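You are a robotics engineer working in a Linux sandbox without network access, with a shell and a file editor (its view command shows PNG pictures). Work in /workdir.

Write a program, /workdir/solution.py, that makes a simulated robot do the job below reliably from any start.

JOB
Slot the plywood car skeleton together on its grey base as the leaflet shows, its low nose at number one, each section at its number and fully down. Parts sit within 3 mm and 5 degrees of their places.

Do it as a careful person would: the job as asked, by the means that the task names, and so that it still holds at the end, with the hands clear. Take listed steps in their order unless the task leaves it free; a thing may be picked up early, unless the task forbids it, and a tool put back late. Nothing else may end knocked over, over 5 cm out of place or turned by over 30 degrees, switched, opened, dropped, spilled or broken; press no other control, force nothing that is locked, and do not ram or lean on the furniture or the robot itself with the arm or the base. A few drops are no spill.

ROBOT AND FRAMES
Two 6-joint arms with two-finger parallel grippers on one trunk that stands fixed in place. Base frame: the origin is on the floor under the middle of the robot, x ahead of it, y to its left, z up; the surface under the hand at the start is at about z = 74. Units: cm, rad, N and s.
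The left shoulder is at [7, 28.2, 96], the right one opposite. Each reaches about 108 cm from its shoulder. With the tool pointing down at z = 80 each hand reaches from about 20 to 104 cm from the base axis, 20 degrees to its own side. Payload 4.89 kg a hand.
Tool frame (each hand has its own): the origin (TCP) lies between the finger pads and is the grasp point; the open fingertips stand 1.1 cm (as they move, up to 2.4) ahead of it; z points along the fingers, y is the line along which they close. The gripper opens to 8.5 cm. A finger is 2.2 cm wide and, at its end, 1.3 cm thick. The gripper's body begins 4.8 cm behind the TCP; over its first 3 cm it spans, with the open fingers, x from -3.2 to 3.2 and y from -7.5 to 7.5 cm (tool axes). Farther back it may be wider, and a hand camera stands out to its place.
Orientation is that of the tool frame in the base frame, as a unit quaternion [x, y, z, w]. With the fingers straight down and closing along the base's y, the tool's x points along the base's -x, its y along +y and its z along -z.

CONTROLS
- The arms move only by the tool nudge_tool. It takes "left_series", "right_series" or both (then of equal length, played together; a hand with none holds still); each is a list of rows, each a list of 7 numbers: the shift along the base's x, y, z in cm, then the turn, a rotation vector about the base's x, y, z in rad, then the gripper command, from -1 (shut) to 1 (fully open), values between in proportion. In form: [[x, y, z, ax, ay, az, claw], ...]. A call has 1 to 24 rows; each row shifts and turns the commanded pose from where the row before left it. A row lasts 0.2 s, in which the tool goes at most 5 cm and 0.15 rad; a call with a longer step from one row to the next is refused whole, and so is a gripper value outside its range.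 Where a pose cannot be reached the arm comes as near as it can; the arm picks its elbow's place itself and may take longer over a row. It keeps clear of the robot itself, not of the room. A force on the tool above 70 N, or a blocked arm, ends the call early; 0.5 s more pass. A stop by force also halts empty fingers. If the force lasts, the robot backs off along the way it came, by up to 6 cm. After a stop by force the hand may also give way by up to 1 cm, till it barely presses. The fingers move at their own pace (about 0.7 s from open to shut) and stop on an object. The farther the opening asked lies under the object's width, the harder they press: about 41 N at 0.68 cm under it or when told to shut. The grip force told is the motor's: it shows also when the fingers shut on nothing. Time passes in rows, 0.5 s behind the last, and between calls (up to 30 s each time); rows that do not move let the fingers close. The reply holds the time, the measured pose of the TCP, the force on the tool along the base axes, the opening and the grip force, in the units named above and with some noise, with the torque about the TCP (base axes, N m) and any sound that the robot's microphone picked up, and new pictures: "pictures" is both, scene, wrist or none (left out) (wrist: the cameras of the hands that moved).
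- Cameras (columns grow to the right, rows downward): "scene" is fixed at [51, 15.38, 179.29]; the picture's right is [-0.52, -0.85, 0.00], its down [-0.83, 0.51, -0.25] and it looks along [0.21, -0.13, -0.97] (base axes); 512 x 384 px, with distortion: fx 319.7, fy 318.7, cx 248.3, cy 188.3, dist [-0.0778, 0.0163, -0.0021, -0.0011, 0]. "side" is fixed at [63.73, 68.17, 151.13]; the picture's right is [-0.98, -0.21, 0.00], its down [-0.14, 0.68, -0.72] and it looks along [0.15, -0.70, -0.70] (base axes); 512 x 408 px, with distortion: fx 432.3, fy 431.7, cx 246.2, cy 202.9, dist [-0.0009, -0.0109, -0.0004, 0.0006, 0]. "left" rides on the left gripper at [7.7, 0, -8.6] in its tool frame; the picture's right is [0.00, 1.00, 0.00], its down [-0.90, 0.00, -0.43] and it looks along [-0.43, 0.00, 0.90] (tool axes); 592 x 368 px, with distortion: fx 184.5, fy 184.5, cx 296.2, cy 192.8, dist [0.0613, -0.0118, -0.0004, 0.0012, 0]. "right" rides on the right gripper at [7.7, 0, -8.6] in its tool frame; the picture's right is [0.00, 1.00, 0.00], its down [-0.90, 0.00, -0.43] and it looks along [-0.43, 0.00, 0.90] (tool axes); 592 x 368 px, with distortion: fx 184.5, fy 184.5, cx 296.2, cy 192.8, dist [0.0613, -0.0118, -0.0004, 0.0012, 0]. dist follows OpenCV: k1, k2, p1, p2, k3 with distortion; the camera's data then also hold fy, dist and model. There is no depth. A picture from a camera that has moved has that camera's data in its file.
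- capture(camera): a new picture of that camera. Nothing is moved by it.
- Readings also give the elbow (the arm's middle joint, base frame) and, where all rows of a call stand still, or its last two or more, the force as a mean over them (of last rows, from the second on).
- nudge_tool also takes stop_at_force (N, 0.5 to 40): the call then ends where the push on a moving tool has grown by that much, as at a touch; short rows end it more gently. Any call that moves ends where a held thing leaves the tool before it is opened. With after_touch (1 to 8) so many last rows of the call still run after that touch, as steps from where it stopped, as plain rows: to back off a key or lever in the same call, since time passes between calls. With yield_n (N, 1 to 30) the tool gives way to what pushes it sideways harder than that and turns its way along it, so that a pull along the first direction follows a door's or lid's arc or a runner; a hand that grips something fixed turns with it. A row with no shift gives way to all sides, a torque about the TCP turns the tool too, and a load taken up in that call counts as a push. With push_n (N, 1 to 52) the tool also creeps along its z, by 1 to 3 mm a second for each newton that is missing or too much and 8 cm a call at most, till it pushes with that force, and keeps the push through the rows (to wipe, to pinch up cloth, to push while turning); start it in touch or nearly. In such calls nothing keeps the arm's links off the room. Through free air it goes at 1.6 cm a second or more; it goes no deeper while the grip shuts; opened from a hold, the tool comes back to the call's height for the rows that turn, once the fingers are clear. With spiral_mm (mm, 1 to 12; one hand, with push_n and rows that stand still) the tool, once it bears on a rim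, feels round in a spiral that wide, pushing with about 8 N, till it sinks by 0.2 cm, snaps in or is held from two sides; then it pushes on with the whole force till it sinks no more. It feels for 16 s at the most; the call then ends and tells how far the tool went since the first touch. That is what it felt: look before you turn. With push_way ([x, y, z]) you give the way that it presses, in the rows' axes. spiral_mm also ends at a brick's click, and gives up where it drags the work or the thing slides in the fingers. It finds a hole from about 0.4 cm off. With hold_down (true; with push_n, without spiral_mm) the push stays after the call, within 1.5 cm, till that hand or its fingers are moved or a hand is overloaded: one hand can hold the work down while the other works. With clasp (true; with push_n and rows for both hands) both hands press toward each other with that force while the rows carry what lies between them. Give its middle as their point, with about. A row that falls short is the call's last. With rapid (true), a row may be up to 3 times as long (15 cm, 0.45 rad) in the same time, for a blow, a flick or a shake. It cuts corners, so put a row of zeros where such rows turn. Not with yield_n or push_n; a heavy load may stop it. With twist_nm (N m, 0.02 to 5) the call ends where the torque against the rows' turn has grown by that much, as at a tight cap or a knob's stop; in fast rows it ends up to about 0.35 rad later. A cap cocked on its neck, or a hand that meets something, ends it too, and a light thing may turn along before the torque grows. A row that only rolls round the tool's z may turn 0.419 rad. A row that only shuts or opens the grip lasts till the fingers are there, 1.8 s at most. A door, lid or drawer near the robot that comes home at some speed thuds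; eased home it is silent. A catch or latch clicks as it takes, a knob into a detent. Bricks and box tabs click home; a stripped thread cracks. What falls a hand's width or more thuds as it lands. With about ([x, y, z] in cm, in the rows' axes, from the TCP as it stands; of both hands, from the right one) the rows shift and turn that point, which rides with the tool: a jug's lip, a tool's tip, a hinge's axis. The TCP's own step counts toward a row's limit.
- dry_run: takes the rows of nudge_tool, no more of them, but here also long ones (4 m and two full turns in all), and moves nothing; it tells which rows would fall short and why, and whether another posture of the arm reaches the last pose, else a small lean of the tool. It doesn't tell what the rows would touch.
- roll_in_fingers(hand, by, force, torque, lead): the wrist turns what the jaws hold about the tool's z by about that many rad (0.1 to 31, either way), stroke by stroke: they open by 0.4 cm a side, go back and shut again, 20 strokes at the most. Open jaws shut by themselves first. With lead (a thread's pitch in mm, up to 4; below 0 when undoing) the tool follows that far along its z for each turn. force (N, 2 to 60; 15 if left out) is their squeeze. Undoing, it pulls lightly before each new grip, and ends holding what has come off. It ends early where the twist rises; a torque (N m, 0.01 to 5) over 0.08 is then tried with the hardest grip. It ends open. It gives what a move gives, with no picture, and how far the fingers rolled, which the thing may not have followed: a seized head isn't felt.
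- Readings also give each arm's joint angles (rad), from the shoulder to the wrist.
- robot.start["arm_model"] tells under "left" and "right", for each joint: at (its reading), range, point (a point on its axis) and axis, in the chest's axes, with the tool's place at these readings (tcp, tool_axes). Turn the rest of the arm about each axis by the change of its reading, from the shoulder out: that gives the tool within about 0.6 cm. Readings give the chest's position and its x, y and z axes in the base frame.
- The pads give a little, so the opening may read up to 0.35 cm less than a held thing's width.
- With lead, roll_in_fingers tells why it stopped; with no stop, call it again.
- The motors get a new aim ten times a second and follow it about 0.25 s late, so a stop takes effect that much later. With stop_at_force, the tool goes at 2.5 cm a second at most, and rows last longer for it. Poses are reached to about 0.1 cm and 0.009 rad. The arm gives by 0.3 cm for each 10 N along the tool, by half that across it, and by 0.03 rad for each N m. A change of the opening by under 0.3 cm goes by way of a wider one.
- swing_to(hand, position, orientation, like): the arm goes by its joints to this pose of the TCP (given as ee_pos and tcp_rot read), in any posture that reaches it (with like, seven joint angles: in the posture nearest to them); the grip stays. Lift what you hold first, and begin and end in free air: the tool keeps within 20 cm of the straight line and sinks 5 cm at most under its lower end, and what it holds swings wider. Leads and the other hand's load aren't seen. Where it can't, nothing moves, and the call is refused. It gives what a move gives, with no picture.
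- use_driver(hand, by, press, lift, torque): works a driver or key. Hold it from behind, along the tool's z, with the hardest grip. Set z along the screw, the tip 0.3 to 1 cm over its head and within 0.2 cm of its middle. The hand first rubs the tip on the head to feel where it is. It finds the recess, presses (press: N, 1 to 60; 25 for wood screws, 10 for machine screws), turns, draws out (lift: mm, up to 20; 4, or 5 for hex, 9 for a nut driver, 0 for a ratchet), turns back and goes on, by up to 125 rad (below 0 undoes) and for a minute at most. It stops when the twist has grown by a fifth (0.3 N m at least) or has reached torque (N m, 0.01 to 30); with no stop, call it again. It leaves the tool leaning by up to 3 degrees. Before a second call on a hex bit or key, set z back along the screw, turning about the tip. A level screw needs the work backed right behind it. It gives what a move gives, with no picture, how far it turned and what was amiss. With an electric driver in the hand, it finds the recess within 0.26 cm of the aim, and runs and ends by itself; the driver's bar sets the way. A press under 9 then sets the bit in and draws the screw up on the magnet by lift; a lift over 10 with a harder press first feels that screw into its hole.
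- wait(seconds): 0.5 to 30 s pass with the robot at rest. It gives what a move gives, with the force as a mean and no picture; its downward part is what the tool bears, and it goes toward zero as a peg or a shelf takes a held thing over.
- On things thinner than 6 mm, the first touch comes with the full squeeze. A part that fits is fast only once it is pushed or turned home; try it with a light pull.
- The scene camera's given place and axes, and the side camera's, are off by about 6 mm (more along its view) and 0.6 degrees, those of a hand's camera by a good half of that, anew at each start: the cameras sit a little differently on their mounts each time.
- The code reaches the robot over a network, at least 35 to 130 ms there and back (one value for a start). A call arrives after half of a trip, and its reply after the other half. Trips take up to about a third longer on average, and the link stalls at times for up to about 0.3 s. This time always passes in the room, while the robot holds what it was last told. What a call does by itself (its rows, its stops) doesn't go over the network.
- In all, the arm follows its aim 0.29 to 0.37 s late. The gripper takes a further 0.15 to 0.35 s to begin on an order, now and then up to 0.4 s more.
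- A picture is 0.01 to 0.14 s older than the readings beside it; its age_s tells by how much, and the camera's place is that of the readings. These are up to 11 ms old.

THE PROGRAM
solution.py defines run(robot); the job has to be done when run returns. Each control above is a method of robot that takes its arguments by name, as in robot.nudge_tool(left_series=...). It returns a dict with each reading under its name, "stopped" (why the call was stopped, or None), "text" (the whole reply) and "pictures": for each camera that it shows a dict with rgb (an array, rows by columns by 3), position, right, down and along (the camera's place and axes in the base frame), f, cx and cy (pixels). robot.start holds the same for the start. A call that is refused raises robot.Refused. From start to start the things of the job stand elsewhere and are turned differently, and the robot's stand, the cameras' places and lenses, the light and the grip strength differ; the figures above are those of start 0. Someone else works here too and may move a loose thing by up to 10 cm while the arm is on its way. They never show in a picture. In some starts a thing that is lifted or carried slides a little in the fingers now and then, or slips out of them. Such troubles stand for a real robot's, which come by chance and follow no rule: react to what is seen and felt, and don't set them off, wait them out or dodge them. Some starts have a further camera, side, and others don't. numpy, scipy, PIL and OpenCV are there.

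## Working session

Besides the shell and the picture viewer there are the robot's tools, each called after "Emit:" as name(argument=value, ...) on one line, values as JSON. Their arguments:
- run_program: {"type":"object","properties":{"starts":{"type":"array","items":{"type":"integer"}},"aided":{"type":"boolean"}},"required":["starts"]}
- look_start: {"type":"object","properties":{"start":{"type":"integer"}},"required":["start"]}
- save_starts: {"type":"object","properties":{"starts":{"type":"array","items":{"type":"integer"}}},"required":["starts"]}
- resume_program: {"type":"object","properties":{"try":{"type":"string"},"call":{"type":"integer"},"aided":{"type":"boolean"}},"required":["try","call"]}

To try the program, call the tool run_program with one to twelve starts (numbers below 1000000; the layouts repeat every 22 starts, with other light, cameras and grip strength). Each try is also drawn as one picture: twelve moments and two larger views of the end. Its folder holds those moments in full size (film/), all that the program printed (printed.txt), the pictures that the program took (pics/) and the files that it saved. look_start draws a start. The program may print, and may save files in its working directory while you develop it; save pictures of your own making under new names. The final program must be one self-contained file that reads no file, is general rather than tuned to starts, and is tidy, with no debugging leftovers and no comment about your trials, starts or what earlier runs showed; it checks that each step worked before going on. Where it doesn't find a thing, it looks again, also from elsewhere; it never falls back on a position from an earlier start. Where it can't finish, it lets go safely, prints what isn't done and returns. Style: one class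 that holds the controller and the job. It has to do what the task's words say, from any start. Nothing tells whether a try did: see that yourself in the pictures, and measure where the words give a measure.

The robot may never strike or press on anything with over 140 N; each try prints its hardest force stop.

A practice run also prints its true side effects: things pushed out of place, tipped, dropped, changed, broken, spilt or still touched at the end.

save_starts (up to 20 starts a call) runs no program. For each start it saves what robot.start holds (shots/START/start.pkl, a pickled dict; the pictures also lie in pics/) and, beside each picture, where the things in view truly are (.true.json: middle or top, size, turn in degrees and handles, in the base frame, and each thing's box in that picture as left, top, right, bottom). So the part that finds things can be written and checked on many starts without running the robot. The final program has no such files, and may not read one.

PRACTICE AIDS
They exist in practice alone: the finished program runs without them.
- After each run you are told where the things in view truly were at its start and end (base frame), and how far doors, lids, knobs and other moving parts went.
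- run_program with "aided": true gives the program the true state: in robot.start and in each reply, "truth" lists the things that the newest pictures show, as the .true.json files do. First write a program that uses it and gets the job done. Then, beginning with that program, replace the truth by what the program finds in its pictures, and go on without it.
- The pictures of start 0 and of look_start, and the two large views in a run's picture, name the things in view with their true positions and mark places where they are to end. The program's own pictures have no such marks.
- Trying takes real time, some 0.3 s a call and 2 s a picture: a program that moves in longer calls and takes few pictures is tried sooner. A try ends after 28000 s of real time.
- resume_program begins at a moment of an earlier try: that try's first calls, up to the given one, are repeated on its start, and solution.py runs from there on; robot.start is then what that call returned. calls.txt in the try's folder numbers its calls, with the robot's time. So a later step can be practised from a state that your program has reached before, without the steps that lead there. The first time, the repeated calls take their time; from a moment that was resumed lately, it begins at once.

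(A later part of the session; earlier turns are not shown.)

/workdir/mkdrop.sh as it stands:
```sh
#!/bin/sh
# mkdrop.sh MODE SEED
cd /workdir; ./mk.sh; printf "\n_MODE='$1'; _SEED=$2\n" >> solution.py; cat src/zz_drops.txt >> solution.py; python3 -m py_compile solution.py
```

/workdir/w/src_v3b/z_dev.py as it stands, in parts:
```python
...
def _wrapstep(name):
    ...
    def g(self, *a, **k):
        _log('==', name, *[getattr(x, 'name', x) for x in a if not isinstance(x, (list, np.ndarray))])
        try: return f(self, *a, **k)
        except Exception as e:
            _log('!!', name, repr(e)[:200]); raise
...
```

```bash
cd /workdir; cat src/e_plate.py src/f_lost.py
```

```text
# -------------------------------------------------------------------- plates

HALF_PLY, HALF_BAND = 0.2, 2.2
CUT_EDGE, FACE = np.array([245.0, 215.0, 150.0]), np.array([170.0, 135.0, 85.0])
ROOF = np.array([(17, 4.6), (15.9, 5.8), (13.15, 6.75), (12.05, 7.0), (8.95, 7.75), (7.85, 8.2), (4.75, 10.2),
                 (3.65, 10.65), (0.55, 11.6), (-0.55, 11.75), (-3.65, 11.55), (-4.75, 11.4), (-7.85, 10.8),
                 (-8.95, 10.45), (-12.05, 9.2), (-13.15, 8.8), (-16.1, 7.6), (-16.99, 5.0)])
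SLOT_FLOOR, SLOT_DEPTH, GAUGE = 4.0, 2.8, 3.0
# For each section: half its width, its height, its belt line, half its roof, and whether it has wheel arches.
SECTIONS = [(6.7, 5.6, 4.0, 5.4, True), (7.1, 6.6, 5.0, 5.7, True), (7.2, 9.3, 5.4, 4.8, False),
            (7.3, 10.6, 5.4, 4.8, False), (7.2, 10.3, 5.4, 4.8, False), (7.1, 9.5, 5.4, 4.8, True),
            (6.8, 7.8, 5.4, 4.8, True)]


def make_plate(name, corners, top, seats, colour=None):
    """A plate from its corners (counter-clockwise), its top line (by falling x) and its poses in the car.

    pose is where it was last known to be, resting whether it is taken to be there now,
    home is where it was first found, and held is its pose in the tool frame of a hand.
    """
    points, along = [], []
    for start, end in zip(np.array(corners), np.roll(corners, -1, 0)):
        count = int(norm(end - start) / 0.4)
        points += [start + (end - start) * (k + 1) / (count + 1) for k in range(count)]
        along += [unit(end - start)] * count
    points, along = (np.insert(values, 1, 0.0, axis=1) for values in (points, along))
    outward = np.cross(along, -AXLE)
    xs, tops = np.array(top)[::-1].T
    crest = (outward[:, 2] > 0.6) & (points[:, 2] > np.interp(points[:, 0], xs, tops) - 0.1)
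    face = lattice(np.arange(xs[0], xs[-1], 0.15), np.arange(0, tops.max(), 0.15))[..., [0, 2, 1]]
    return SimpleNamespace(name=name, colour=colour, seats=seats, xs=xs, tops=tops, feet=0 * xs, half=HALF_PLY,
                           points=points, along=along, outward=outward, crest=crest,
                           face=face[face[..., 2] < np.interp(face[..., 0], xs, tops)],
                           pose=None, home=None, held=None, resting=False, placed=False, setbacks=[])


def make_profile(name, side):
    corners = [(-17, 0), (17, 0)]
    for x, height in ROOF:
        slots = STATIONS[np.abs(STATIONS - x) < 0.6]
        cut = [(s + 0.23 * np.sign(x - s), z) for s in slots for z in (height - 0.8, SLOT_FLOOR)]
        corners += [(x, height)] + cut if np.all(x > slots) else cut[::-1] + [(x, height)]
    return make_plate(name, corners, ROOF, [shift(CAR_X + side * GAUGE) @ LENGTHWISE])


def make_section(number):
    width, height, belt, roof, arched = SECTIONS[number - 1]
    notch = [(GAUGE + side * half, z) for side in (-1, 1)
             for half, z in [(0.5, 0), (0.23, 0.7), (0.23, SLOT_DEPTH)][::-side]]
    sill = [(5.3, 0), (5.3, 3.8), (width, 3.8)] if arched else [(width - 0.5, 0), (width, 1.2)]
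    top = [(width, belt), (width - 0.3, belt + 0.6), (roof, height - 0.45), (0.7 * roof, height)]

    def mirrored(half):
        return half + [(-x, z) for x, z in half[::-1]]

    seats = [shift(CAR_X, STATIONS[number - 1], SLOT_FLOOR - SLOT_DEPTH) @ turn("z", yaw) for yaw in (0, 180)]
    return make_plate(f"section {number}", mirrored(notch + sill + top), mirrored(top), seats, NUMBER_COLOURS[number - 1])


def plate_outline(plate, eye):
    """The outline of a plate against whatever lies behind it."""
    facing = np.sum((eye - plate.points) * plate.outward, 1) > 0
    face = np.where(facing, -HALF_PLY, HALF_PLY) * np.sign(eye[1])
    return edge_points(plate.points + face[:, None] * AXLE, plate.along, plate.outward)


def crest_colours(plate):
    colours = np.tile(CUT_EDGE, (plate.crest.sum(), 1))
    if plate.colour is not None:
        colours[np.abs(plate.points[plate.crest, 0]) < HALF_BAND] = plate.colour
    return colours


def crest_outline(plate, eye):
    """The rims of a standing plate's light top edge, and the ends of its band or of its teeth."""
    points, along = plate.points[plate.crest], plate.along[plate.crest]
    seen = np.sum(unit(eye - points) * plate.outward[plate.crest], 1) > 0.3
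    edges = [edge_points(points + HALF_PLY * side, along, side, FACE - crest_colours(plate))[seen]
             for side in (AXLE, -AXLE)]
    for side in (1, -1):
        ends = np.full(3, side * HALF_BAND) if plate.colour is not None else STATIONS - side * 0.55
        step = CUT_EDGE - plate.colour if plate.colour is not None else FACE - CUT_EDGE
        across = np.c_[ends, np.linspace(-0.08, 0.08, len(ends)), np.interp(ends, plate.xs, plate.tops)]
        edges.append(edge_points(across, AXLE, (side, 0, 0), step))
    return np.concatenate(edges)


def crest_scores(views, plate, poses):
    """How much the views show the plate's top edge, and its colour, at each pose: about 0 to 1."""
    points, expected = plate.points[plate.crest], crest_colours(plate)
    band = (expected != CUT_EDGE).any(1)
    lines = np.array([points, points + 0.5 * AXLE, points - 0.5 * AXLE])
    total, weight = 0.0, 0.5
    for view in views:
        colours, shown = look_up(view, np.einsum("nij,lkj->lnki", poses[:, :3, :3], lines) + poses[:, None, :3, 3])
        ridge = np.clip(np.sum((colours[0] - colours[1:]) * unit(expected - FACE), -1) / 50, -1, 1).mean((0, 2))
        if band.any():
            change = colours[0][:, band].mean(1) - colours[0][:, ~band].mean(1)
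            ridge = 0.5 * ridge + 0.5 * np.clip(1 - norm(change - (plate.colour - CUT_EDGE), axis=1)
                                                / norm(plate.colour - CUT_EDGE), -0.5, 1)
        share = shown.all(0).mean(1) > 0.8
        total, weight = total + share * ridge, weight + share
    return total / weight


def match_crest(views, plate, holders):
    """How well the views show a plate's top edge in one of the holders at best, and its pose there."""
    poses = np.array([holder @ shift(along, across) for holder in holders
                      for along in np.arange(-4, 4.1, 0.5) for across in (-0.2, 0, 0.2)])
    scores = crest_scores(views, plate, poses)
    return scores.max(), fit_standing(views, plate, poses[scores.argmax()])[0]


def fit_standing(views, plate, guess):
    """A standing plate's pose fitted to its top edge, and the share of that which fits in each view."""
    return fit_pose(views, lambda eye: crest_outline(plate, eye), guess, (0.7, 0.3, 0, 0, 0, 0.03), (0.4, 0.3, 0.2, 0.15))


def fit_plate(views, plate, guess, slack=0.6, outlines=(plate_outline, crest_outline)):
    """A plate's pose fitted in all respects, and the share of its edges that fits in each view."""
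    return fit_pose(views, lambda eye: np.concatenate([outline(plate, eye) for outline in outlines]), guess,
                    slack * np.array([1, 1, 1, 0.15, 0.1, 0.1]), (slack, 0.6 * slack, 0.3, 0.2, 0.2), plate.tops.max() / 2)


def fit_facing(view, plate, guess, search):
    """A plate's pose within its own plane, searched for in a view of its face, and the share of its outline that fits."""
    grain, top = 0.15, shift(z=plate.tops.max())
    sheet = lattice(np.arange(-search - 18, search + 18, grain), np.arange(-search - 1, search + 13, grain))[..., [0, 2, 1]]
    cells = np.round((plate.points[:, ::2] + (18, 1)) / grain).astype(int)
    kernels = np.zeros((2, int(36 / grain), int(14 / grain)), np.float32)
    kernels[:, cells[:, 0], cells[:, 1]] = np.abs(plate.outward[:, ::2].T)
    matches = []
    for angle in np.linspace(-8, 8, 17 if search <= 2 else 33) * search:
        frame = guess @ top @ turn("y", angle) @ inv(top)
        colours, shown = look_up(view, carry(frame, sheet))
        colours, shown = cv2.GaussianBlur(colours, None, 1), cv2.erode(shown.astype(np.uint8), np.ones((7, 7)))
        rises = [np.minimum(norm(rise, axis=2), 12) * shown for rise in np.gradient(colours, axis=(0, 1))]
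        scores = sum(cv2.matchTemplate(rise.astype(np.float32), kernel, cv2.TM_CCORR) for rise, kernel in zip(rises, kernels))
        i, j = np.unravel_index(scores.argmax(), scores.shape)
        matches.append((scores[i, j], frame @ shift(i * grain - search, 0, j * grain - search)))
    return fit_pose([view], lambda eye: plate_outline(plate, eye), max(matches, key=first)[1],
                    (0.5, 0, 0.5, 0, 0.1, 0), (0.4, 0.3, 0.2, 0.2))


def misfit(plate, pose, other):
    """How far apart a plate's outlines are at two poses, on average; a section may face either way."""
    return min(norm(carry(pose, plate.points) - carry(other @ turn("z", flip), plate.points), axis=1).mean()
               for flip in ((0,) if plate.colour is None else (0, 180)))


def sits_at(views, plate, goal):
    """Whether the views show a plate at its goal, rather than somewhere above it."""
    fits = [fit_plate(views, plate, shift(z=rise) @ goal, 0.6 + rise / 3) for rise in (0.0, 0.9, 1.8)]
    share, pose = max([(mean_of_best(shares, 2), pose) for pose, shares in fits], key=first)
    return share > 0.55 and misfit(plate, pose, goal) < TOLERANCE


# -------------------------------------------------------------------- solids

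def block(pose, half_length, half, height):
    return SimpleNamespace(pose=pose, xs=np.array([-half_length, half_length]), tops=np.full(2, height),
                           feet=np.full(2, -FAR), half=half)


def fixtures(kit):
    """The leaflet, the table, the board and the base, with their forks, stops, pockets and holders."""
    leaflet = block(kit @ shift(51, 11, TABLE), 20, 27, (0.0, 40.0))
    (x, y), (width, length) = BOARD_CORNERS.mean(0), np.ptp(BOARD_CORNERS, axis=0) / 2
    places = [(0, 0, FAR, FAR, TABLE - 0.3), (x, y, length, width, BOARD - 0.3),
              (0, 0, BASE_HALF[1] + 0.7, BASE_HALF[0] + 0.7, -0.3)]
    places += [(CAR_X + side * GAUGE, y, length, 0.8, FORK_HEIGHT) for side in (1, -1)
               for y, length in ((16.0, 2.3), (-2.2, 1.0), (-16.0, 2.3))]
    places += [(x, y, 2.1, 1.15, 0.8) for x, y in POCKETS]
    places += [(x, y, 2.1, 1.15, BOARD + 0.8) for x, y in WHEEL_HOLDERS]
    places += [(x, y, 1.8, 0.8, BOARD + 2.6) for x in PROFILE_HOLDERS for y in (11, -11)]
    places += [(x, y, 2.3, 0.8, BOARD + 1.6) for x, y in SECTION_HOLDERS]
    return [leaflet] + [block(kit @ shift(x, y) @ LENGTHWISE, *size) for x, y, *size in places]


def wheel_solid(pose):
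    xs = RADIUS * np.sin(np.linspace(-np.pi / 2, np.pi / 2, 13))
    tops = np.sqrt(np.abs(RADIUS ** 2 - xs ** 2))
    return SimpleNamespace(pose=pose, xs=xs, tops=tops, feet=-tops, half=HALF_TREAD)


def gaps(solid, cloud):
    """About how far each ball of a cloud is from a solid: a slab with a top line and a foot line along its x."""
    (x, y, z), radius = carry(inv(solid.pose), cloud[:, :3]).T, cloud[:, 3]
    over = np.min([z - radius * np.cos(angle) - np.interp(x + radius * np.sin(angle), solid.xs, solid.tops)
                   for angle in (-1.0, -0.5, 0.0, 0.5, 1.0)], axis=0)
    upright = np.maximum(over, np.interp(x, solid.xs, solid.feet) - z - radius)
    return np.maximum(np.maximum(np.abs(x) - solid.xs[-1], np.abs(y) - solid.half) - radius, 0.85 * upright)


# ------------------------------------------------- finding a plate in any pose

GRAIN = 0.35
DISC_DROP, DISC_RADIUS = 1.3, 0.9


def edge_tensors(view):
    """For each pixel a tensor T, such that t T t is high where an edge along the direction t shows there."""
    logs = cv2.GaussianBlur(np.log(view.image + 20), None, 0.7)
    rises = np.gradient(logs, axis=1) + 1j * np.gradient(logs, axis=0)
    doubled = np.sum(rises ** 2, 2)
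    strength, angle = np.sqrt(np.abs(doubled)).astype(np.float32), np.angle(doubled) / 2
    weight = np.clip(strength / 0.05 - 0.3, 0, 1) * (strength / (cv2.dilate(strength, np.ones((3, 3))) + 1e-6)) ** 4
    rows, columns = np.indices(angle.shape)
    rays = unit(np.dstack([(np.dstack([columns, rows]) - view.centre) / view.focal, np.ones_like(angle)]))
    across = unit(np.cross(rays, np.dstack([-np.sin(angle), np.cos(angle), 0 * angle])))
    along, across = np.cross(across, rays) @ view.pose[:3, :3].T, across @ view.pose[:3, :3].T
    tensors = (weight * view.free)[..., None] * (pair_products(along) - pair_products(across))
    return cv2.GaussianBlur(tensors.astype(np.float32), None, 1.0)


def pair_products(vectors):
    """The products of the parts of vectors, scaled so that two such rows multiply to the squared dot product."""
    return np.concatenate([vectors ** 2, 2 ** 0.5 * vectors * np.roll(vectors, 1, -1)], -1)


def disc_likeness(view, colour):
    """For each pixel, how much it looks like a small patch of a colour on plywood."""
    logs = np.log(view.image + 20)
    wanted = np.log(colour + 20) - np.log(CUT_EDGE + 20)
    change = cv2.GaussianBlur(logs, None, 1.5) - np.log(cv2.medianBlur(view.image.astype(np.uint8), 25) + 20.0)
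    miss = change - 0.8 * wanted
    scale = np.hypot(norm(chroma(wanted)), 0.3 * wanted.mean())
    return np.clip(1 - np.hypot(norm(chroma(miss), axis=2), 0.3 * miss.mean(2)) / scale / 0.8, 0, 1).astype(np.float32)


def evidence(views, plates, colour, cells):
    """What the views show in each cell that the known plates do not explain: edge tensors, and the colour."""
    rims = np.concatenate([carry(plate.pose, plate.points) for plate in plates] + [np.zeros((0, 3))])
    total, count = np.zeros(cells.shape[:-1] + (7,), np.float32), np.full(cells.shape[:-1], 2.0, np.float32)
    for view in views:
        fresh = altered(view, free=view.free * (depth_map(view, rims, 5) == FAR))
        patches = 0 * view.free if colour is None else disc_likeness(view, colour)
        local = carry(inv(view.pose), cells).astype(np.float32)
        places = pixels(view, local)
        shown = in_sight(fresh, places, norm(local, axis=-1))
        total[shown] += sample(np.dstack([edge_tensors(fresh), patches]), places[shown])
        count += shown
    return total / count[..., None]


def search_plate(views, kit, plate, others):
    """Likely poses of a plate that is somewhere on the table, the best first.

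    Poses are drawn at random around its last known one, and then climb up the evidence.
    """
    random = np.random.default_rng(int(views[-1].image.sum()))
    ranges = (np.arange(low, high, GRAIN) for low, high in carry(kit, [(-14, -28, -2.8), (34, 42, 17)]).T)
    cells = np.stack(np.meshgrid(*ranges, indexing="ij"), -1)
    local = carry(inv(kit), cells)
    buried = local[..., 2] < support(local) - 0.3
    field = evidence(views, others, plate.colour, cells)
    anchor = (plate.tops.max() / 2 if plate.colour is None else plate.tops.max() - DISC_DROP) * UP
    every = len(plate.points) // 70
    points, along = plate.points[::every] - anchor, plate.along[::every]

    def scores(table, axes, places):
        def at(spots):
            index = np.round((spots - cells[0, 0, 0]) / GRAIN).astype(np.int32)
            return table[np.ravel_multi_index(np.moveaxis(index, -1, 0), buried.shape, mode="clip")]

        frames = axes.transpose(0, 2, 1)
        tensors = at(points @ frames + places[:, None])[..., :6]
        return np.einsum("nkc,nkc->n", tensors, pair_products(along @ frames)) / len(points) + 0.3 * at(places)[:, 6]

    shifts, turns = ((25, 1.5, 8), (1.2, 0.025, 0.04)) if plate.colour is None else ((35, 35, 15), (9, 9, 9))
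    middle = (*carry(plate.pose, anchor)[:2], kit[2, 3] + 4)
    chance = ~buried / np.prod(1 + ((cells - middle) / shifts) ** 2, -1) ** 2
    chance = (chance * (1.0 if plate.colour is None else field[..., 6] ** 4 + 1e-12)).ravel()
    places = cells.reshape(-1, 3)[random.choice(len(chance), 60000, p=chance / chance.sum())]
    axes = plate.pose[:3, :3] @ Rotation.from_euler("xyz", turns * random.standard_t(2, places.shape)).as_matrix()
    sway = 1.3 / np.array([plate.tops.max() / 2, plate.xs[-1], plate.xs[-1]])
    for blur, count, rounds in ((0.8, 2000, 40), (0.45, 500, 50), (0.2, 150, 60)):
        table = gaussian_filter(field, (blur / GRAIN,) * 3 + (0,)) * (1 + 3 * blur)
        table[buried, :3] = -0.5
        table = table.reshape(-1, 7)
        best = np.concatenate([scores(table, axes[k:k + 5000], places[k:k + 5000]) for k in range(0, len(axes), 5000)])
        ranked = np.argsort(-best)
        kinds = np.round(np.c_[places, 3 * axes[:, :, 2]][ranked] / blur)
        kept = ranked[np.resize(np.sort(np.unique(kinds, axis=0, return_index=True)[1]), count)]
        axes, places, best = axes[kept], places[kept], best[kept]
        for _ in range(rounds):
            steps = random.normal(0, blur, (count, 6)) * (random.random((count, 6)) < 0.5)
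            tried = axes @ Rotation.from_rotvec(sway * steps[:, 3:]).as_matrix(), places + steps[:, :3]
            gains = scores(table, *tried)
            better = gains > best
            axes[better], places[better], best[better] = tried[0][better], tried[1][better], gains[better]
    poses = np.tile(np.eye(4), (count, 1, 1))
    poses[:, :3, :3], poses[:, :3, 3] = axes, places - axes @ anchor
    distinct = []
    for pose in poses[np.argsort(-best)]:
        if all(misfit(plate, pose, other) > 0.7 + 0.15 * len(distinct) for other in distinct):
            distinct.append(pose)
    return distinct


def locate_plate(views, kit, plate, others):
    """How well the views show a plate at best, and where. Its last pose, its home and its place are tried first."""
    def score(pose, shares):
        facing = np.abs(unit(carry(inv(pose), [view.pose[:3, 3] for view in views]))[:, 1])
        return mean_of_best(shares * (facing > 0.12), 4) * all(norm((pose - other.pose)[:3, 3]) > 0.35 for other in others)

    def best_fit(guesses):
        fits = [fit_plate(views, plate, guess, 0.6, [plate_outline]) for guess in guesses]
        return max([(score(*fit), fit[0]) for fit in fits], key=first)

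    fit = best_fit([plate.pose] + [match_crest(views, plate, [holder])[1] for holder in kit @ [plate.home, plate.seats[0]]])
    return fit if fit[0] > 0.72 else max(fit, best_fit(search_plate(views, kit, plate, others)[:16]), key=first)
```

```bash
cd /workdir; python3 - <<'E'
import re
p='src/z_dev.py'; s=open(p).read()
s=s.replace("if not isinstance(x, (list, np.ndarray))])","if not isinstance(x, (list, np.ndarray)) and not callable(x)])")
open(p,'w').write(s)
E
./mkdrop.sh B 1
```

```text
1769 solution.py
```

Emit:
run_program(starts=[1,2,4,5,6,7,9,10,11,12,14,16])

```text
start 1: the program ran to its end; ended at 594 s after 288 calls; force stops 0; side effects: bk wheel3 on the floor; picture: runs/021_start1/film.png
truly, at the start (base frame, cm): wooden wheel disc middle [94.7, -41.2, 76.7], turned 28.0 degrees; wooden wheel disc middle [79.6, -40.7, 76.7], turned -114.0 degrees; wooden wheel disc middle [100.1, -33.3, 77.5], turned 74.0 degrees; wooden wheel disc middle [80.2, -27.0, 77.5], turned 161.0 degrees; plywood side profile middle [92.1, -4.5, 80.7], turned -90.0 degrees; plywood side profile middle [97.6, -4.5, 80.7], turned -90.0 degrees; plywood section middle [74.7, 24.5, 77.6], turned -90.0 degrees; plywood section middle [84.1, 24.5, 78.1], turned -90.0 degrees; plywood section middle [98.2, 24.5, 79.4], turned -90.0 degrees; plywood section middle [88.8, 24.5, 80.1], turned -90.0 degrees; plywood section middle [93.5, 24.5, 79.9], turned -90.0 degrees; plywood section middle [79.4, 24.5, 79.5], turned -90.0 degrees; plywood section middle [70.0, 24.5, 78.7], turned -90.0 degrees; grey skeleton base middle [77.0, -4.5, 76.7], turned -90.0 degrees; skeleton project board middle [84.1, -1.0, 75.7], turned -90.0 degrees
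truly, at the end (base frame, cm): wooden wheel disc middle [94.7, -41.2, 76.7], turned 28.0 degrees; wooden wheel disc middle [80.1, -39.5, 76.7], turned -114.0 degrees; wooden wheel disc middle [100.1, -33.3, 77.5], turned 74.0 degrees; wooden wheel disc middle [-54.4, 57.8, 2.7], turned -28.0 degrees; plywood side profile middle [81.0, -4.5, 81.9], turned -90.0 degrees; plywood side profile middle [74.9, -4.5, 81.9], turned -90.0 degrees; plywood section middle [74.7, 24.5, 77.6], turned -90.0 degrees; plywood section middle [84.1, 24.5, 78.1], turned -90.0 degrees; plywood section middle [98.2, 24.5, 79.4], turned -90.0 degrees; plywood section middle [88.8, 24.5, 80.1], turned -90.0 degrees; plywood section middle [93.5, 24.5, 79.9], turned -90.0 degrees; plywood section middle [79.4, 24.5, 79.5], turned -90.0 degrees; plywood section middle [70.0, 24.5, 78.7], turned -90.0 degrees
Not done: the far front wheel is not in place. Last try: it cannot be set in as it is held.
Not done: the far rear wheel is not in place.
Not done: the near front wheel is not in place.
Not done: the near rear wheel is not in place.
calls | 288 | time | 594.0 | place_wheel ('it slipped out of the fingers') | place_wheel ('it slipped out of the fingers') | place_wheel ('it cannot be set in as it is held') | place_wheel ('it cannot be set in as it is held') | place_wheel ('it cannot be set in as it is held') | place_wheel ('it cannot be set in as it is held') | place_wheel ('it cannot be set in as it is held') | place_wheel ('it cannot be set in as it is held')

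start 2: the program ran to its end; ended at 986 s after 462 calls; force stops 0; side effects: none; picture: runs/021_start2/film.png
truly, at the start (base frame, cm): wooden wheel disc middle [68.1, -35.6, 76.7], turned -170.0 degrees; wooden wheel disc middle [94.1, -24.2, 77.5], turned -50.0 degrees; wooden wheel disc middle [86.4, -35.2, 76.7], turned 90.0 degrees; wooden wheel disc middle [61.9, -35.9, 76.7], turned 65.0 degrees; plywood side profile middle [87.1, 0.5, 80.7], turned -90.0 degrees; plywood side profile middle [92.6, 0.5, 80.7], turned -90.0 degrees; plywood section middle [69.7, 29.5, 77.6], turned -90.0 degrees; plywood section middle [79.1, 29.5, 78.1], turned -90.0 degrees; plywood section middle [93.2, 29.5, 79.4], turned -90.0 degrees; plywood section middle [83.8, 29.5, 80.1], turned -90.0 degrees; plywood section middle [88.5, 29.5, 79.9], turned -90.0 degrees; plywood section middle [74.4, 29.5, 79.5], turned -90.0 degrees; plywood section middle [65.0, 29.5, 78.7], turned -90.0 degrees; grey skeleton base middle [72.0, 0.5, 76.7], turned -90.0 degrees; skeleton project board middle [79.1, 4.0, 75.7], turned -90.0 degrees
truly, at the end (base frame, cm): wooden wheel disc middle [79.4, 10.8, 78.7], turned 90.0 degrees; wooden wheel disc middle [66.6, 10.8, 78.7], turned -90.0 degrees; wooden wheel disc middle [79.4, -10.2, 78.7], turned -90.0 degrees; wooden wheel disc middle [72.9, 7.6, 76.7], turned -86.0 degrees; plywood side profile middle [75.9, 0.4, 81.9], turned -90.0 degrees; plywood side profile middle [69.9, 0.4, 81.9], turned -90.0 degrees; plywood section middle [69.7, 29.5, 77.6], turned -90.0 degrees; plywood section middle [79.1, 29.5, 78.1], turned -90.0 degrees; plywood section middle [93.2, 29.5, 79.4], turned -90.0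 degrees; plywood section middle [83.8, 29.5, 80.1], turned -90.0 degrees; plywood section middle [88.5, 29.5, 79.9], turned -90.0 degrees; plywood section middle [74.4, 29.5, 79.5], turned -90.0 degrees; plywood section middle [65.0, 29.5, 78.7], turned -90.0 degrees
Not done: the near rear wheel is not in place. Last try: no wheel was found within reach.
calls | 462 | time | 986.3 | place_wheel ('it slipped out of the fingers') | place_wheel ('it slipped out of the fingers') | place_wheel ('no wheel was found within reach') | place_wheel ('no wheel was found within reach') | place_wheel ('no wheel was found within reach') | place_wheel ('no wheel was found within reach') | place_wheel ('no wheel was found within reach') | place_wheel ('no wheel was found within reach') | place_wheel ('no wheel was found within reach') | place_wheel ('no wheel was found within reach')

start 4: the program ran to its end; ended at 621 s after 295 calls; force stops 0; side effects: bk wheel3 on the floor; picture: runs/021_start4/film.png
truly, at the start (base frame, cm): wooden wheel disc middle [88.7, -17.2, 77.5], turned -45.0 degrees; wooden wheel disc middle [95.5, -18.6, 77.5], turned -139.0 degrees; wooden wheel disc middle [73.7, -24.8, 76.7], turned -156.0 degrees; wooden wheel disc middle [72.9, -12.4, 77.5], turned 13.0 degrees; plywood side profile middle [87.1, 10.5, 80.7], turned -90.0 degrees; plywood side profile middle [92.6, 10.5, 80.7], turned -90.0 degrees; plywood section middle [69.7, 39.5, 77.6], turned -90.0 degrees; plywood section middle [79.1, 39.5, 78.1], turned -90.0 degrees; plywood section middle [93.2, 39.5, 79.4], turned -90.0 degrees; plywood section middle [83.8, 39.5, 80.1], turned -90.0 degrees; plywood section middle [88.5, 39.5, 79.9], turned -90.0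 degrees; plywood section middle [74.4, 39.5, 79.5], turned -90.0 degrees; plywood section middle [65.0, 39.5, 78.7], turned -90.0 degrees; grey skeleton base middle [72.0, 10.5, 76.7], turned -90.0 degrees
truly, at the end (base frame, cm): wooden wheel disc middle [88.7, -17.2, 77.5], turned -45.0 degrees; wooden wheel disc middle [95.0, -19.0, 77.5], turned -139.0 degrees; wooden wheel disc middle [82.3, 14.3, 76.3], turned 115.0 degrees; wooden wheel disc middle [120.2, -41.1, 0.7], turned 88.0 degrees; plywood side profile middle [75.9, 10.6, 81.9], turned -90.0 degrees; plywood side profile middle [69.9, 10.6, 81.9], turned -90.0 degrees; plywood section middle [69.7, 39.5, 77.6], turned -90.0 degrees; plywood section middle [79.1, 39.5, 78.1], turned -90.0 degrees; plywood section middle [93.2, 39.5, 79.4], turned -90.0 degrees; plywood section middle [83.8, 39.5, 80.1], turned -90.0 degrees; plywood section middle [88.5, 39.5, 79.9], turned -90.0 degrees; plywood section middle [74.4, 39.5, 79.5], turned -90.0 degrees; plywood section middle [65.0, 39.5, 78.7], turned -90.0 degrees
Not done: the far front wheel is not in place. Last try: it cannot be set in as it is held.
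Not done: the far rear wheel is not in place.
Not done: the near front wheel is not in place.
Not done: the near rear wheel is not in place.
calls | 295 | time | 620.4 | place_wheel ('it slipped out of the fingers') | place_wheel ('it slipped out of the fingers') | place_wheel ('it cannot be set in as it is held') | place_wheel ('it cannot be set in as it is held') | place_wheel ('it cannot be set in as it is held') | place_wheel ('it cannot be set in as it is held') | place_wheel ('it cannot be set in as it is held') | place_wheel ('it cannot be set in as it is held')

start 5: the program ran to its end; ended at 875 s after 426 calls; force stops 0; side effects: bk wheel0 on the floor; bk wheel2 on the floor; picture: runs/021_start5/film.png
truly, at the start (base frame, cm): wooden wheel disc middle [64.1, -35.1, 76.7], turned 119.0 degrees; wooden wheel disc middle [94.7, -27.3, 77.5], turned 9.0 degrees; wooden wheel disc middle [83.8, -35.9, 76.7], turned -117.0 degrees; wooden wheel disc middle [88.0, -29.0, 77.5], turned 50.0 degrees; plywood side profile middle [87.1, 0.5, 80.7], turned -90.0 degrees; plywood side profile middle [92.6, 0.5, 80.7], turned -90.0 degrees; plywood section middle [69.7, 29.5, 77.6], turned -90.0 degrees; plywood section middle [79.1, 29.5, 78.1], turned -90.0 degrees; plywood section middle [93.2, 29.5, 79.4], turned -90.0 degrees; plywood section middle [83.8, 29.5, 80.1], turned -90.0 degrees; plywood section middle [88.5, 29.5, 79.9], turned -90.0 degrees; plywood section middle [74.4, 29.5, 79.5], turned -90.0 degrees; plywood section middle [65.0, 29.5, 78.7], turned -90.0 degrees; grey skeleton base middle [72.0, 0.5, 76.7], turned -90.0 degrees; skeleton project board middle [79.1, 4.0, 75.7], turned -90.0 degrees
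truly, at the end (base frame, cm): wooden wheel disc middle [85.0, -55.9, 0.7], turned -115.0 degrees; wooden wheel disc middle [79.4, -10.0, 78.7], turned 90.0 degrees; wooden wheel disc middle [71.8, -110.6, 2.7], turned -131.0 degrees; wooden wheel disc middle [79.4, 11.0, 78.7], turned 90.0 degrees; plywood side profile middle [75.9, 0.5, 81.9], turned -90.0 degrees; plywood side profile middle [69.9, 0.5, 81.9], turned -90.0 degrees; plywood section middle [69.7, 29.5, 77.6], turned -90.0 degrees; plywood section middle [79.1, 29.5, 78.1], turned -90.0 degrees; plywood section middle [93.2, 29.5, 79.4], turned -90.0 degrees; plywood section middle [83.8, 29.5, 80.1], turned -90.0 degrees; plywood section middle [88.5, 29.5, 79.9], turned -90.0 degrees; plywood section middle [74.4, 29.5, 79.5], turned -90.0 degrees; plywood section middle [65.0, 29.5, 78.7], turned -90.0 degrees
Not done: the near front wheel is not in place. Last try: no wheel was found within reach.
Not done: the near rear wheel is not in place.
calls | 426 | time | 874.6 | place_wheel ('it slipped out of the fingers') | place_wheel ('it slipped out of the fingers') | place_wheel ('no wheel was found within reach') | place_wheel ('no wheel was found within reach') | place_wheel ('no wheel was found within reach') | place_wheel ('no wheel was found within reach') | place_wheel ('no wheel was found within reach') | place_wheel ('no wheel was found within reach') | place_wheel ('no wheel was found within reach') | place_wheel ('no wheel was found within reach')

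start 6: the program ran to its end; ended at 621 s after 304 calls; force stops 0; side effects: none; picture: runs/021_start6/film.png
truly, at the start (base frame, cm): wooden wheel disc middle [64.4, -18.0, 77.5], turned 16.0 degrees; wooden wheel disc middle [75.1, -30.1, 74.7], turned -18.0 degrees; wooden wheel disc middle [94.4, -21.9, 77.5], turned -71.0 degrees; wooden wheel disc middle [88.0, -19.2, 77.5], turned 78.0 degrees; plywood side profile middle [87.1, 5.5, 80.7], turned -90.0 degrees; plywood side profile middle [92.6, 5.5, 80.7], turned -90.0 degrees; plywood section middle [69.7, 34.5, 77.6], turned -90.0 degrees; plywood section middle [79.1, 34.5, 78.1], turned -90.0 degrees; plywood section middle [93.2, 34.5, 79.4], turned -90.0 degrees; plywood section middle [83.8, 34.5, 80.1], turned -90.0 degrees; plywood section middle [88.5, 34.5, 79.9], turned -90.0 degrees; plywood section middle [74.4, 34.5, 79.5], turned -90.0 degrees; plywood section middle [65.0, 34.5, 78.7], turned -90.0 degrees; grey skeleton base middle [72.0, 5.5, 76.7], turned -90.0 degrees; skeleton project board middle [79.1, 9.0, 75.7], turned -90.0 degrees
truly, at the end (base frame, cm): wooden wheel disc middle [79.4, -5.1, 78.7], turned -90.0 degrees; wooden wheel disc middle [66.6, 16.0, 78.7], turned 90.0 degrees; wooden wheel disc middle [79.4, 16.0, 78.7], turned 90.0 degrees; wooden wheel disc middle [66.6, -5.0, 78.7], turned -90.0 degrees; plywood side profile middle [75.9, 5.4, 81.9], turned -90.0 degrees; plywood side profile middle [70.0, 5.5, 81.9], turned -90.0 degrees; plywood section middle [69.7, 34.5, 77.6], turned -90.0 degrees; plywood section middle [79.1, 34.5, 78.1], turned -90.0 degrees; plywood section middle [93.2, 34.5, 79.4], turned -90.0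 degrees; plywood section middle [83.8, 34.5, 80.1], turned -90.0 degrees; plywood section middle [88.5, 34.5, 79.9], turned -90.0 degrees; plywood section middle [74.4, 34.5, 79.5], turned -90.0 degrees; plywood section middle [65.0, 34.5, 78.7], turned -90.0 degrees
calls | 304 | time | 620.7 | place_wheel ('it slipped out of the fingers') | place_wheel ('it slipped out of the fingers')

start 7: the program ran to its end; ended at 967 s after 457 calls; force stops 0; side effects: bk wheel2 on the floor; picture: runs/021_start7/film.png
truly, at the start (base frame, cm): wooden wheel disc middle [79.1, -40.3, 76.7], turned -60.0 degrees; wooden wheel disc middle [102.2, -29.4, 76.7], turned 91.0 degrees; wooden wheel disc middle [67.9, -39.3, 76.7], turned -118.0 degrees; wooden wheel disc middle [70.4, -30.7, 77.5], turned 149.0 degrees; plywood side profile middle [87.1, -4.5, 80.7], turned -90.0 degrees; plywood side profile middle [92.6, -4.5, 80.7], turned -90.0 degrees; plywood section middle [69.7, 24.5, 77.6], turned -90.0 degrees; plywood section middle [79.1, 24.5, 78.1], turned -90.0 degrees; plywood section middle [93.2, 24.5, 79.4], turned -90.0 degrees; plywood section middle [83.8, 24.5, 80.1], turned -90.0 degrees; plywood section middle [88.5, 24.5, 79.9], turned -90.0 degrees; plywood section middle [74.4, 24.5, 79.5], turned -90.0 degrees; plywood section middle [65.0, 24.5, 78.7], turned -90.0 degrees; grey skeleton base middle [72.0, -4.5, 76.7], turned -90.0 degrees; skeleton project board middle [79.1, -1.0, 75.7], turned -90.0 degrees
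truly, at the end (base frame, cm): wooden wheel disc middle [79.4, -15.0, 78.7], turned -90.0 degrees; wooden wheel disc middle [66.6, 6.1, 78.7], turned 90.0 degrees; wooden wheel disc middle [-95.1, -70.7, 2.7], turned -171.0 degrees; wooden wheel disc middle [79.4, 6.1, 78.7], turned 90.0 degrees; plywood side profile middle [76.0, -4.4, 81.9], turned -90.0 degrees; plywood side profile middle [69.9, -4.5, 81.9], turned -90.0 degrees; plywood section middle [69.7, 24.5, 77.6], turned -90.0 degrees; plywood section middle [79.1, 24.5, 78.1], turned -90.0 degrees; plywood section middle [93.2, 24.5, 79.4], turned -90.0 degrees; plywood section middle [83.8, 24.5, 80.1], turned -90.0 degrees; plywood section middle [88.5, 24.5, 79.9], turned -90.0 degrees; plywood section middle [74.4, 24.5, 79.5], turned -90.0 degrees; plywood section middle [65.0, 24.5, 78.7], turned -90.0 degrees
Not done: the near rear wheel is not in place. Last try: no wheel was found within reach.
calls | 457 | time | 966.5 | place_wheel ('it slipped out of the fingers') | place_wheel ('it slipped out of the fingers') | place_wheel ('it did not go down') | place_wheel ('no wheel was found within reach') | place_wheel ('no wheel was found within reach') | place_wheel ('no wheel was found within reach') | place_wheel ('no wheel was found within reach') | place_wheel ('no wheel was found within reach') | place_wheel ('no wheel was found within reach') | place_wheel ('no wheel was found within reach')

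start 9: the program ran to its end; ended at 760 s after 351 calls; force stops 0; side effects: none; picture: runs/021_start9/film.png
truly, at the start (base frame, cm): wooden wheel disc middle [62.6, -23.4, 77.5], turned -26.0 degrees; wooden wheel disc middle [78.2, -23.0, 77.5], turned 178.0 degrees; wooden wheel disc middle [80.9, -36.4, 76.7], turned -43.0 degrees; wooden wheel disc middle [97.5, -17.4, 76.7], turned -78.0 degrees; plywood side profile middle [87.1, 0.5, 80.7], turned -90.0 degrees; plywood side profile middle [92.6, 0.5, 80.7], turned -90.0 degrees; plywood section middle [69.7, 29.5, 77.6], turned -90.0 degrees; plywood section middle [79.1, 29.5, 78.1], turned -90.0 degrees; plywood section middle [93.2, 29.5, 79.4], turned -90.0 degrees; plywood section middle [83.8, 29.5, 80.1], turned -90.0 degrees; plywood section middle [88.5, 29.5, 79.9], turned -90.0 degrees; plywood section middle [74.4, 29.5, 79.5], turned -90.0 degrees; plywood section middle [65.0, 29.5, 78.7], turned -90.0 degrees; grey skeleton base middle [72.0, 0.5, 76.7], turned -90.0 degrees; skeleton project board middle [79.1, 4.0, 75.7], turned -90.0 degrees
truly, at the end (base frame, cm): wooden wheel disc middle [73.9, 1.6, 78.7], turned 74.0 degrees; wooden wheel disc middle [78.2, -23.0, 77.5], turned 179.0 degrees; wooden wheel disc middle [78.6, -24.9, 77.5], turned -178.0 degrees; wooden wheel disc middle [97.5, -17.4, 76.7], turned -78.0 degrees; plywood side profile middle [76.0, 0.4, 81.9], turned -90.0 degrees; plywood side profile middle [69.9, 0.4, 81.9], turned -90.0 degrees; plywood section middle [69.7, 29.5, 77.6], turned -90.0 degrees; plywood section middle [79.1, 29.5, 78.1], turned -90.0 degrees; plywood section middle [93.2, 29.5, 79.4], turned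 -90.0 degrees; plywood section middle [83.8, 29.5, 80.1], turned -90.0 degrees; plywood section middle [88.5, 29.5, 79.9], turned -90.0 degrees; plywood section middle [74.4, 29.5, 79.5], turned -90.0 degrees; plywood section middle [65.0, 29.5, 78.7], turned -90.0 degrees
Not done: the far front wheel is not in place. Last try: it was not where it had been.
Not done: the far rear wheel is not in place.
Not done: the near front wheel is not in place.
Not done: the near rear wheel is not in place.
calls | 351 | time | 760.1 | place_wheel ('it slipped out of the fingers') | place_wheel ('it slipped out of the fingers') | place_wheel ('it was not where it had been') | place_wheel ('it was not where it had been') | place_wheel ('it was not where it had been') | place_wheel ('it was not where it had been') | place_wheel ('it was not where it had been') | place_wheel ('it was not where it had been')

start 10: the program ran to its end; ended at 673 s after 340 calls; force stops 0; side effects: none; picture: runs/021_start10/film.png
truly, at the start (base frame, cm): wooden wheel disc middle [83.9, -15.9, 77.5], turned -107.0 degrees; wooden wheel disc middle [71.7, -22.7, 77.5], turned -56.0 degrees; wooden wheel disc middle [101.8, -19.3, 76.7], turned -115.0 degrees; wooden wheel disc middle [91.8, -20.5, 77.5], turned 104.0 degrees; plywood side profile middle [87.1, 0.5, 80.7], turned -90.0 degrees; plywood side profile middle [92.6, 0.5, 80.7], turned -90.0 degrees; plywood section middle [69.7, 29.5, 77.6], turned -90.0 degrees; plywood section middle [79.1, 29.5, 78.1], turned -90.0 degrees; plywood section middle [93.2, 29.5, 79.4], turned -90.0 degrees; plywood section middle [83.8, 29.5, 80.1], turned -90.0 degrees; plywood section middle [88.5, 29.5, 79.9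], turned -90.0 degrees; plywood section middle [74.4, 29.5, 79.5], turned -90.0 degrees; plywood section middle [65.0, 29.5, 78.7], turned -90.0 degrees; grey skeleton base middle [72.0, 0.5, 76.7], turned -90.0 degrees; skeleton project board middle [79.1, 4.0, 75.7], turned -90.0 degrees
truly, at the end (base frame, cm): wooden wheel disc middle [79.4, 11.0, 78.7], turned -90.0 degrees; wooden wheel disc middle [66.5, -10.0, 78.7], turned -90.0 degrees; wooden wheel disc middle [79.4, -10.0, 78.7], turned 91.0 degrees; wooden wheel disc middle [66.6, 11.0, 78.7], turned -90.0 degrees; plywood side profile middle [76.0, 0.5, 81.9], turned -90.0 degrees; plywood side profile middle [70.0, 0.5, 81.9], turned -90.0 degrees; plywood section middle [69.7, 29.5, 77.6], turned -90.0 degrees; plywood section middle [79.1, 29.5, 78.1], turned -90.0 degrees; plywood section middle [93.2, 29.5, 79.4], turned -90.0 degrees; plywood section middle [83.8, 29.5, 80.1], turned -90.0 degrees; plywood section middle [88.5, 29.5, 79.9], turned -90.0 degrees; plywood section middle [74.4, 29.5, 79.5], turned -90.0 degrees; plywood section middle [65.0, 29.5, 78.7], turned -90.0 degrees
calls | 340 | time | 673.2 | place_plate ('the fingers met something on their way down') | place_wheel ('it slipped out of the fingers') | place_wheel ('it slipped out of the fingers') | place_wheel ('it did not go down')

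start 11: the program ran to its end; ended at 733 s after 332 calls; force stops 0; side effects: none; picture: runs/021_start11/film.png
truly, at the start (base frame, cm): wooden wheel disc middle [94.1, -33.6, 77.5], turned 3.0 degrees; wooden wheel disc middle [66.7, -31.0, 77.5], turned 12.0 degrees; wooden wheel disc middle [79.2, -35.5, 77.5], turned -109.0 degrees; wooden wheel disc middle [96.1, -17.7, 77.5], turned 76.0 degrees; plywood side profile middle [87.1, -9.5, 80.7], turned -90.0 degrees; plywood side profile middle [92.6, -9.5, 80.7], turned -90.0 degrees; plywood section middle [69.7, 19.5, 77.6], turned -90.0 degrees; plywood section middle [79.1, 19.5, 78.1], turned -90.0 degrees; plywood section middle [93.2, 19.5, 79.4], turned -90.0 degrees; plywood section middle [83.8, 19.5, 80.1], turned -90.0 degrees; plywood section middle [88.5, 19.5, 79.9], turned -90.0 degrees; plywood section middle [74.4, 19.5, 79.5], turned -90.0 degrees; plywood section middle [65.0, 19.5, 78.7], turned -90.0 degrees; grey skeleton base middle [72.0, -9.5, 76.7], turned -90.0 degrees; skeleton project board middle [79.1, -6.0, 75.7], turned -90.0 degrees
truly, at the end (base frame, cm): wooden wheel disc middle [79.4, 1.0, 78.7], turned -90.0 degrees; wooden wheel disc middle [71.6, -6.3, 78.7], turned -75.0 degrees; wooden wheel disc middle [91.7, -27.1, 75.5], turned 31.0 degrees; wooden wheel disc middle [99.1, -18.1, 74.7], turned 97.0 degrees; plywood side profile middle [76.0, -9.5, 81.9], turned -90.0 degrees; plywood side profile middle [70.0, -9.5, 81.9], turned -90.0 degrees; plywood section middle [69.7, 19.5, 77.6], turned -90.0 degrees; plywood section middle [79.1, 19.5, 78.1], turned -90.0 degrees; plywood section middle [93.2, 19.5, 79.4], turned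 -90.0 degrees; plywood section middle [83.8, 19.5, 80.1], turned -90.0 degrees; plywood section middle [88.5, 19.5, 79.9], turned -90.0 degrees; plywood section middle [74.4, 19.5, 79.5], turned -90.0 degrees; plywood section middle [65.0, 19.5, 78.7], turned -90.0 degrees
Not done: the far rear wheel is not in place. Last try: no wheel was found within reach.
Not done: the near front wheel is not in place.
Not done: the near rear wheel is not in place.
calls | 332 | time | 732.7 | place_wheel ('it slipped out of the fingers') | place_wheel ('it slipped out of the fingers') | place_wheel ('no wheel was found within reach') | place_wheel ('no wheel was found within reach') | place_wheel ('no wheel was found within reach') | place_wheel ('no wheel was found within reach') | place_wheel ('no wheel was found within reach') | place_wheel ('no wheel was found within reach') | place_wheel ('no wheel was found within reach') | place_wheel ('no wheel was found within reach')

start 12: the program ran to its end; ended at 694 s after 316 calls; force stops 0; side effects: bk wheel3 on the floor; picture: runs/021_start12/film.png
truly, at the start (base frame, cm): wooden wheel disc middle [92.3, -35.6, 76.7], turned 1.0 degrees; wooden wheel disc middle [82.3, -14.8, 77.5], turned 103.0 degrees; wooden wheel disc middle [93.9, -29.1, 77.5], turned 46.0 degrees; wooden wheel disc middle [71.1, -35.3, 76.7], turned 49.0 degrees; plywood side profile middle [87.1, 0.5, 80.7], turned -90.0 degrees; plywood side profile middle [92.6, 0.5, 80.7], turned -90.0 degrees; plywood section middle [69.7, 29.5, 77.6], turned -90.0 degrees; plywood section middle [79.1, 29.5, 78.1], turned -90.0 degrees; plywood section middle [93.2, 29.5, 79.4], turned -90.0 degrees; plywood section middle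 [83.8, 29.5, 80.1], turned -90.0 degrees; plywood section middle [88.5, 29.5, 79.9], turned -90.0 degrees; plywood section middle [74.4, 29.5, 79.5], turned -90.0 degrees; plywood section middle [65.0, 29.5, 78.7], turned -90.0 degrees; grey skeleton base middle [72.0, 0.5, 76.7], turned -90.0 degrees; skeleton project board middle [79.1, 4.0, 75.7], turned -90.0 degrees
truly, at the end (base frame, cm): wooden wheel disc middle [91.8, -35.6, 76.7], turned 2.0 degrees; wooden wheel disc middle [82.3, -14.8, 77.5], turned 103.0 degrees; wooden wheel disc middle [78.0, 7.0, 78.6], turned 89.0 degrees; wooden wheel disc middle [-191.3, -44.2, 2.7], turned -165.0 degrees; plywood side profile middle [75.7, 0.5, 81.9], turned -90.0 degrees; plywood side profile middle [69.9, 0.5, 81.9], turned -90.0 degrees; plywood section middle [69.7, 29.5, 77.6], turned -90.0 degrees; plywood section middle [79.1, 29.5, 78.1], turned -90.0 degrees; plywood section middle [93.2, 29.5, 79.4], turned -90.0 degrees; plywood section middle [83.8, 29.5, 80.1], turned -90.0 degrees; plywood section middle [88.5, 29.5, 79.9], turned -90.0 degrees; plywood section middle [74.4, 29.5, 79.5], turned -90.0 degrees; plywood section middle [65.0, 29.5, 78.7], turned -90.0 degrees
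Not done: the far front wheel is not in place. Last try: it met something on its way down.
Not done: the far rear wheel is not in place.
Not done: the near front wheel is not in place.
Not done: the near rear wheel is not in place.
calls | 316 | time | 693.4 | place_wheel ('it slipped out of the fingers') | place_wheel ('it slipped out of the fingers') | place_wheel ('it met something on its way down') | place_wheel ('it met something on its way down') | place_wheel ('it met something on its way down') | place_wheel ('it met something on its way down') | place_wheel ('it met something on its way down') | place_wheel ('it met something on its way down')

start 14: the program ran to its end; ended at 1180 s after 569 calls; force stops 0; side effects: none; picture: runs/021_start14/film.png
truly, at the start (base frame, cm): wooden wheel disc middle [70.2, -43.3, 76.7], turned 55.0 degrees; wooden wheel disc middle [102.6, -22.2, 76.7], turned 40.0 degrees; wooden wheel disc middle [59.8, -13.3, 76.7], turned -88.0 degrees; wooden wheel disc middle [103.0, -32.1, 76.7], turned 5.0 degrees; plywood side profile middle [87.1, -9.5, 80.7], turned -90.0 degrees; plywood side profile middle [92.6, -9.5, 80.7], turned -90.0 degrees; plywood section middle [69.7, 19.5, 77.6], turned -90.0 degrees; plywood section middle [79.1, 19.5, 78.1], turned -90.0 degrees; plywood section middle [93.2, 19.5, 79.4], turned -90.0 degrees; plywood section middle [83.8, 19.5, 80.1], turned -90.0 degrees; plywood section middle [88.5, 19.5, 79.9], turned -90.0 degrees; plywood section middle [74.4, 19.5, 79.5], turned -90.0 degrees; plywood section middle [65.0, 19.5, 78.7], turned -90.0 degrees; grey skeleton base middle [72.0, -9.5, 76.7], turned -90.0 degrees; skeleton project board middle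 [79.1, -6.0, 75.7], turned -90.0 degrees
truly, at the end (base frame, cm): wooden wheel disc middle [79.4, -20.0, 78.7], turned -90.0 degrees; wooden wheel disc middle [121.7, -23.6, 76.7], turned -171.0 degrees; wooden wheel disc middle [72.4, -1.8, 78.5], turned -99.0 degrees; wooden wheel disc middle [79.4, 1.0, 78.7], turned 90.0 degrees; plywood side profile middle [76.0, -9.6, 81.9], turned -90.0 degrees; plywood side profile middle [69.8, -9.6, 81.9], turned -90.0 degrees; plywood section middle [69.7, 19.5, 77.6], turned -90.0 degrees; plywood section middle [79.1, 19.5, 78.1], turned -90.0 degrees; plywood section middle [93.2, 19.5, 79.4], turned -90.0 degrees; plywood section middle [83.8, 19.5, 80.1], turned -90.0 degrees; plywood section middle [88.5, 19.5, 79.9], turned -90.0 degrees; plywood section middle [74.4, 19.5, 79.5], turned -90.0 degrees; plywood section middle [65.0, 19.5, 78.7], turned -90.0 degrees
truly, parts that move: blue mailer right front ear turns from 90 (shut) to 0 (open) degrees: -0 at the start, -0 to -0 on the way, -0 at the end
Not done: the near front wheel is not in place. Last try: no wheel was found within reach.
Not done: the near rear wheel is not in place.
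calls | 569 | time | 1179.9 | place_plate ('it slipped out of the fingers') | place_plate ('it slipped out of the fingers') | place_wheel ('it slipped out of the fingers') | place_wheel ('it slipped out of the fingers') | place_wheel ('it slipped out of the fingers') | place_wheel ('no wheel was found within reach') | place_wheel ('no wheel was found within reach') | place_wheel ('no wheel was found within reach') | place_wheel ('no wheel was found within reach') | place_wheel ('no wheel was found within reach')

start 16: the program ran to its end; ended at 913 s after 453 calls; force stops 0; side effects: none; picture: runs/021_start16/film.png
truly, at the start (base frame, cm): wooden wheel disc middle [67.5, -29.5, 77.5], turned 29.0 degrees; wooden wheel disc middle [87.6, -35.2, 76.7], turned 143.0 degrees; wooden wheel disc middle [76.1, -22.2, 77.5], turned 33.0 degrees; wooden wheel disc middle [69.4, -22.5, 77.5], turned -145.0 degrees; plywood side profile middle [87.1, 0.5, 80.7], turned -90.0 degrees; plywood side profile middle [92.6, 0.5, 80.7], turned -90.0 degrees; plywood section middle [69.7, 29.5, 77.6], turned -90.0 degrees; plywood section middle [79.1, 29.5, 78.1], turned -90.0 degrees; plywood section middle [93.2, 29.5, 79.4], turned -90.0 degrees; plywood section middle [83.8, 29.5, 80.1], turned -90.0 degrees; plywood section middle [88.5, 29.5, 79.9], turned -90.0 degrees; plywood section middle [74.4, 29.5, 79.5], turned -90.0 degrees; plywood section middle [65.0, 29.5, 78.7], turned -90.0 degrees; grey skeleton base middle [72.0, 0.5, 76.7], turned -90.0 degrees
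truly, at the end (base frame, cm): wooden wheel disc middle [71.0, -5.5, 78.7], turned -90.0 degrees; wooden wheel disc middle [79.3, 11.0, 78.7], turned -90.0 degrees; wooden wheel disc middle [79.4, -10.1, 78.7], turned 90.0 degrees; wooden wheel disc middle [66.6, 11.0, 78.7], turned -90.0 degrees; plywood side profile middle [75.9, 0.4, 81.9], turned -90.0 degrees; plywood side profile middle [69.9, 0.5, 81.9], turned -90.0 degrees; plywood section middle [69.7, 29.5, 77.6], turned -90.0 degrees; plywood section middle [79.1, 29.5, 78.1], turned -90.0 degrees; plywood section middle [93.2, 29.5, 79.4], turned -90.0 degrees; plywood section middle [83.8, 29.5, 80.1], turned -90.0 degrees; plywood section middle [88.5, 29.5, 79.9], turned -90.0 degrees; plywood section middle [74.4, 29.5, 79.5], turned -90.0 degrees; plywood section middle [65.0, 29.5, 78.7], turned -90.0 degrees
Not done: the near rear wheel is not in place. Last try: no wheel was found within reach.
calls | 453 | time | 912.5 | place_wheel ('it slipped out of the fingers') | place_wheel ('it slipped out of the fingers') | place_wheel ('it did not go down') | place_wheel ('no wheel was found within reach') | place_wheel ('no wheel was found within reach') | place_wheel ('no wheel was found within reach') | place_wheel ('no wheel was found within reach') | place_wheel ('no wheel was found within reach') | place_wheel ('no wheel was found within reach') | place_wheel ('no wheel was found within reach')
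```

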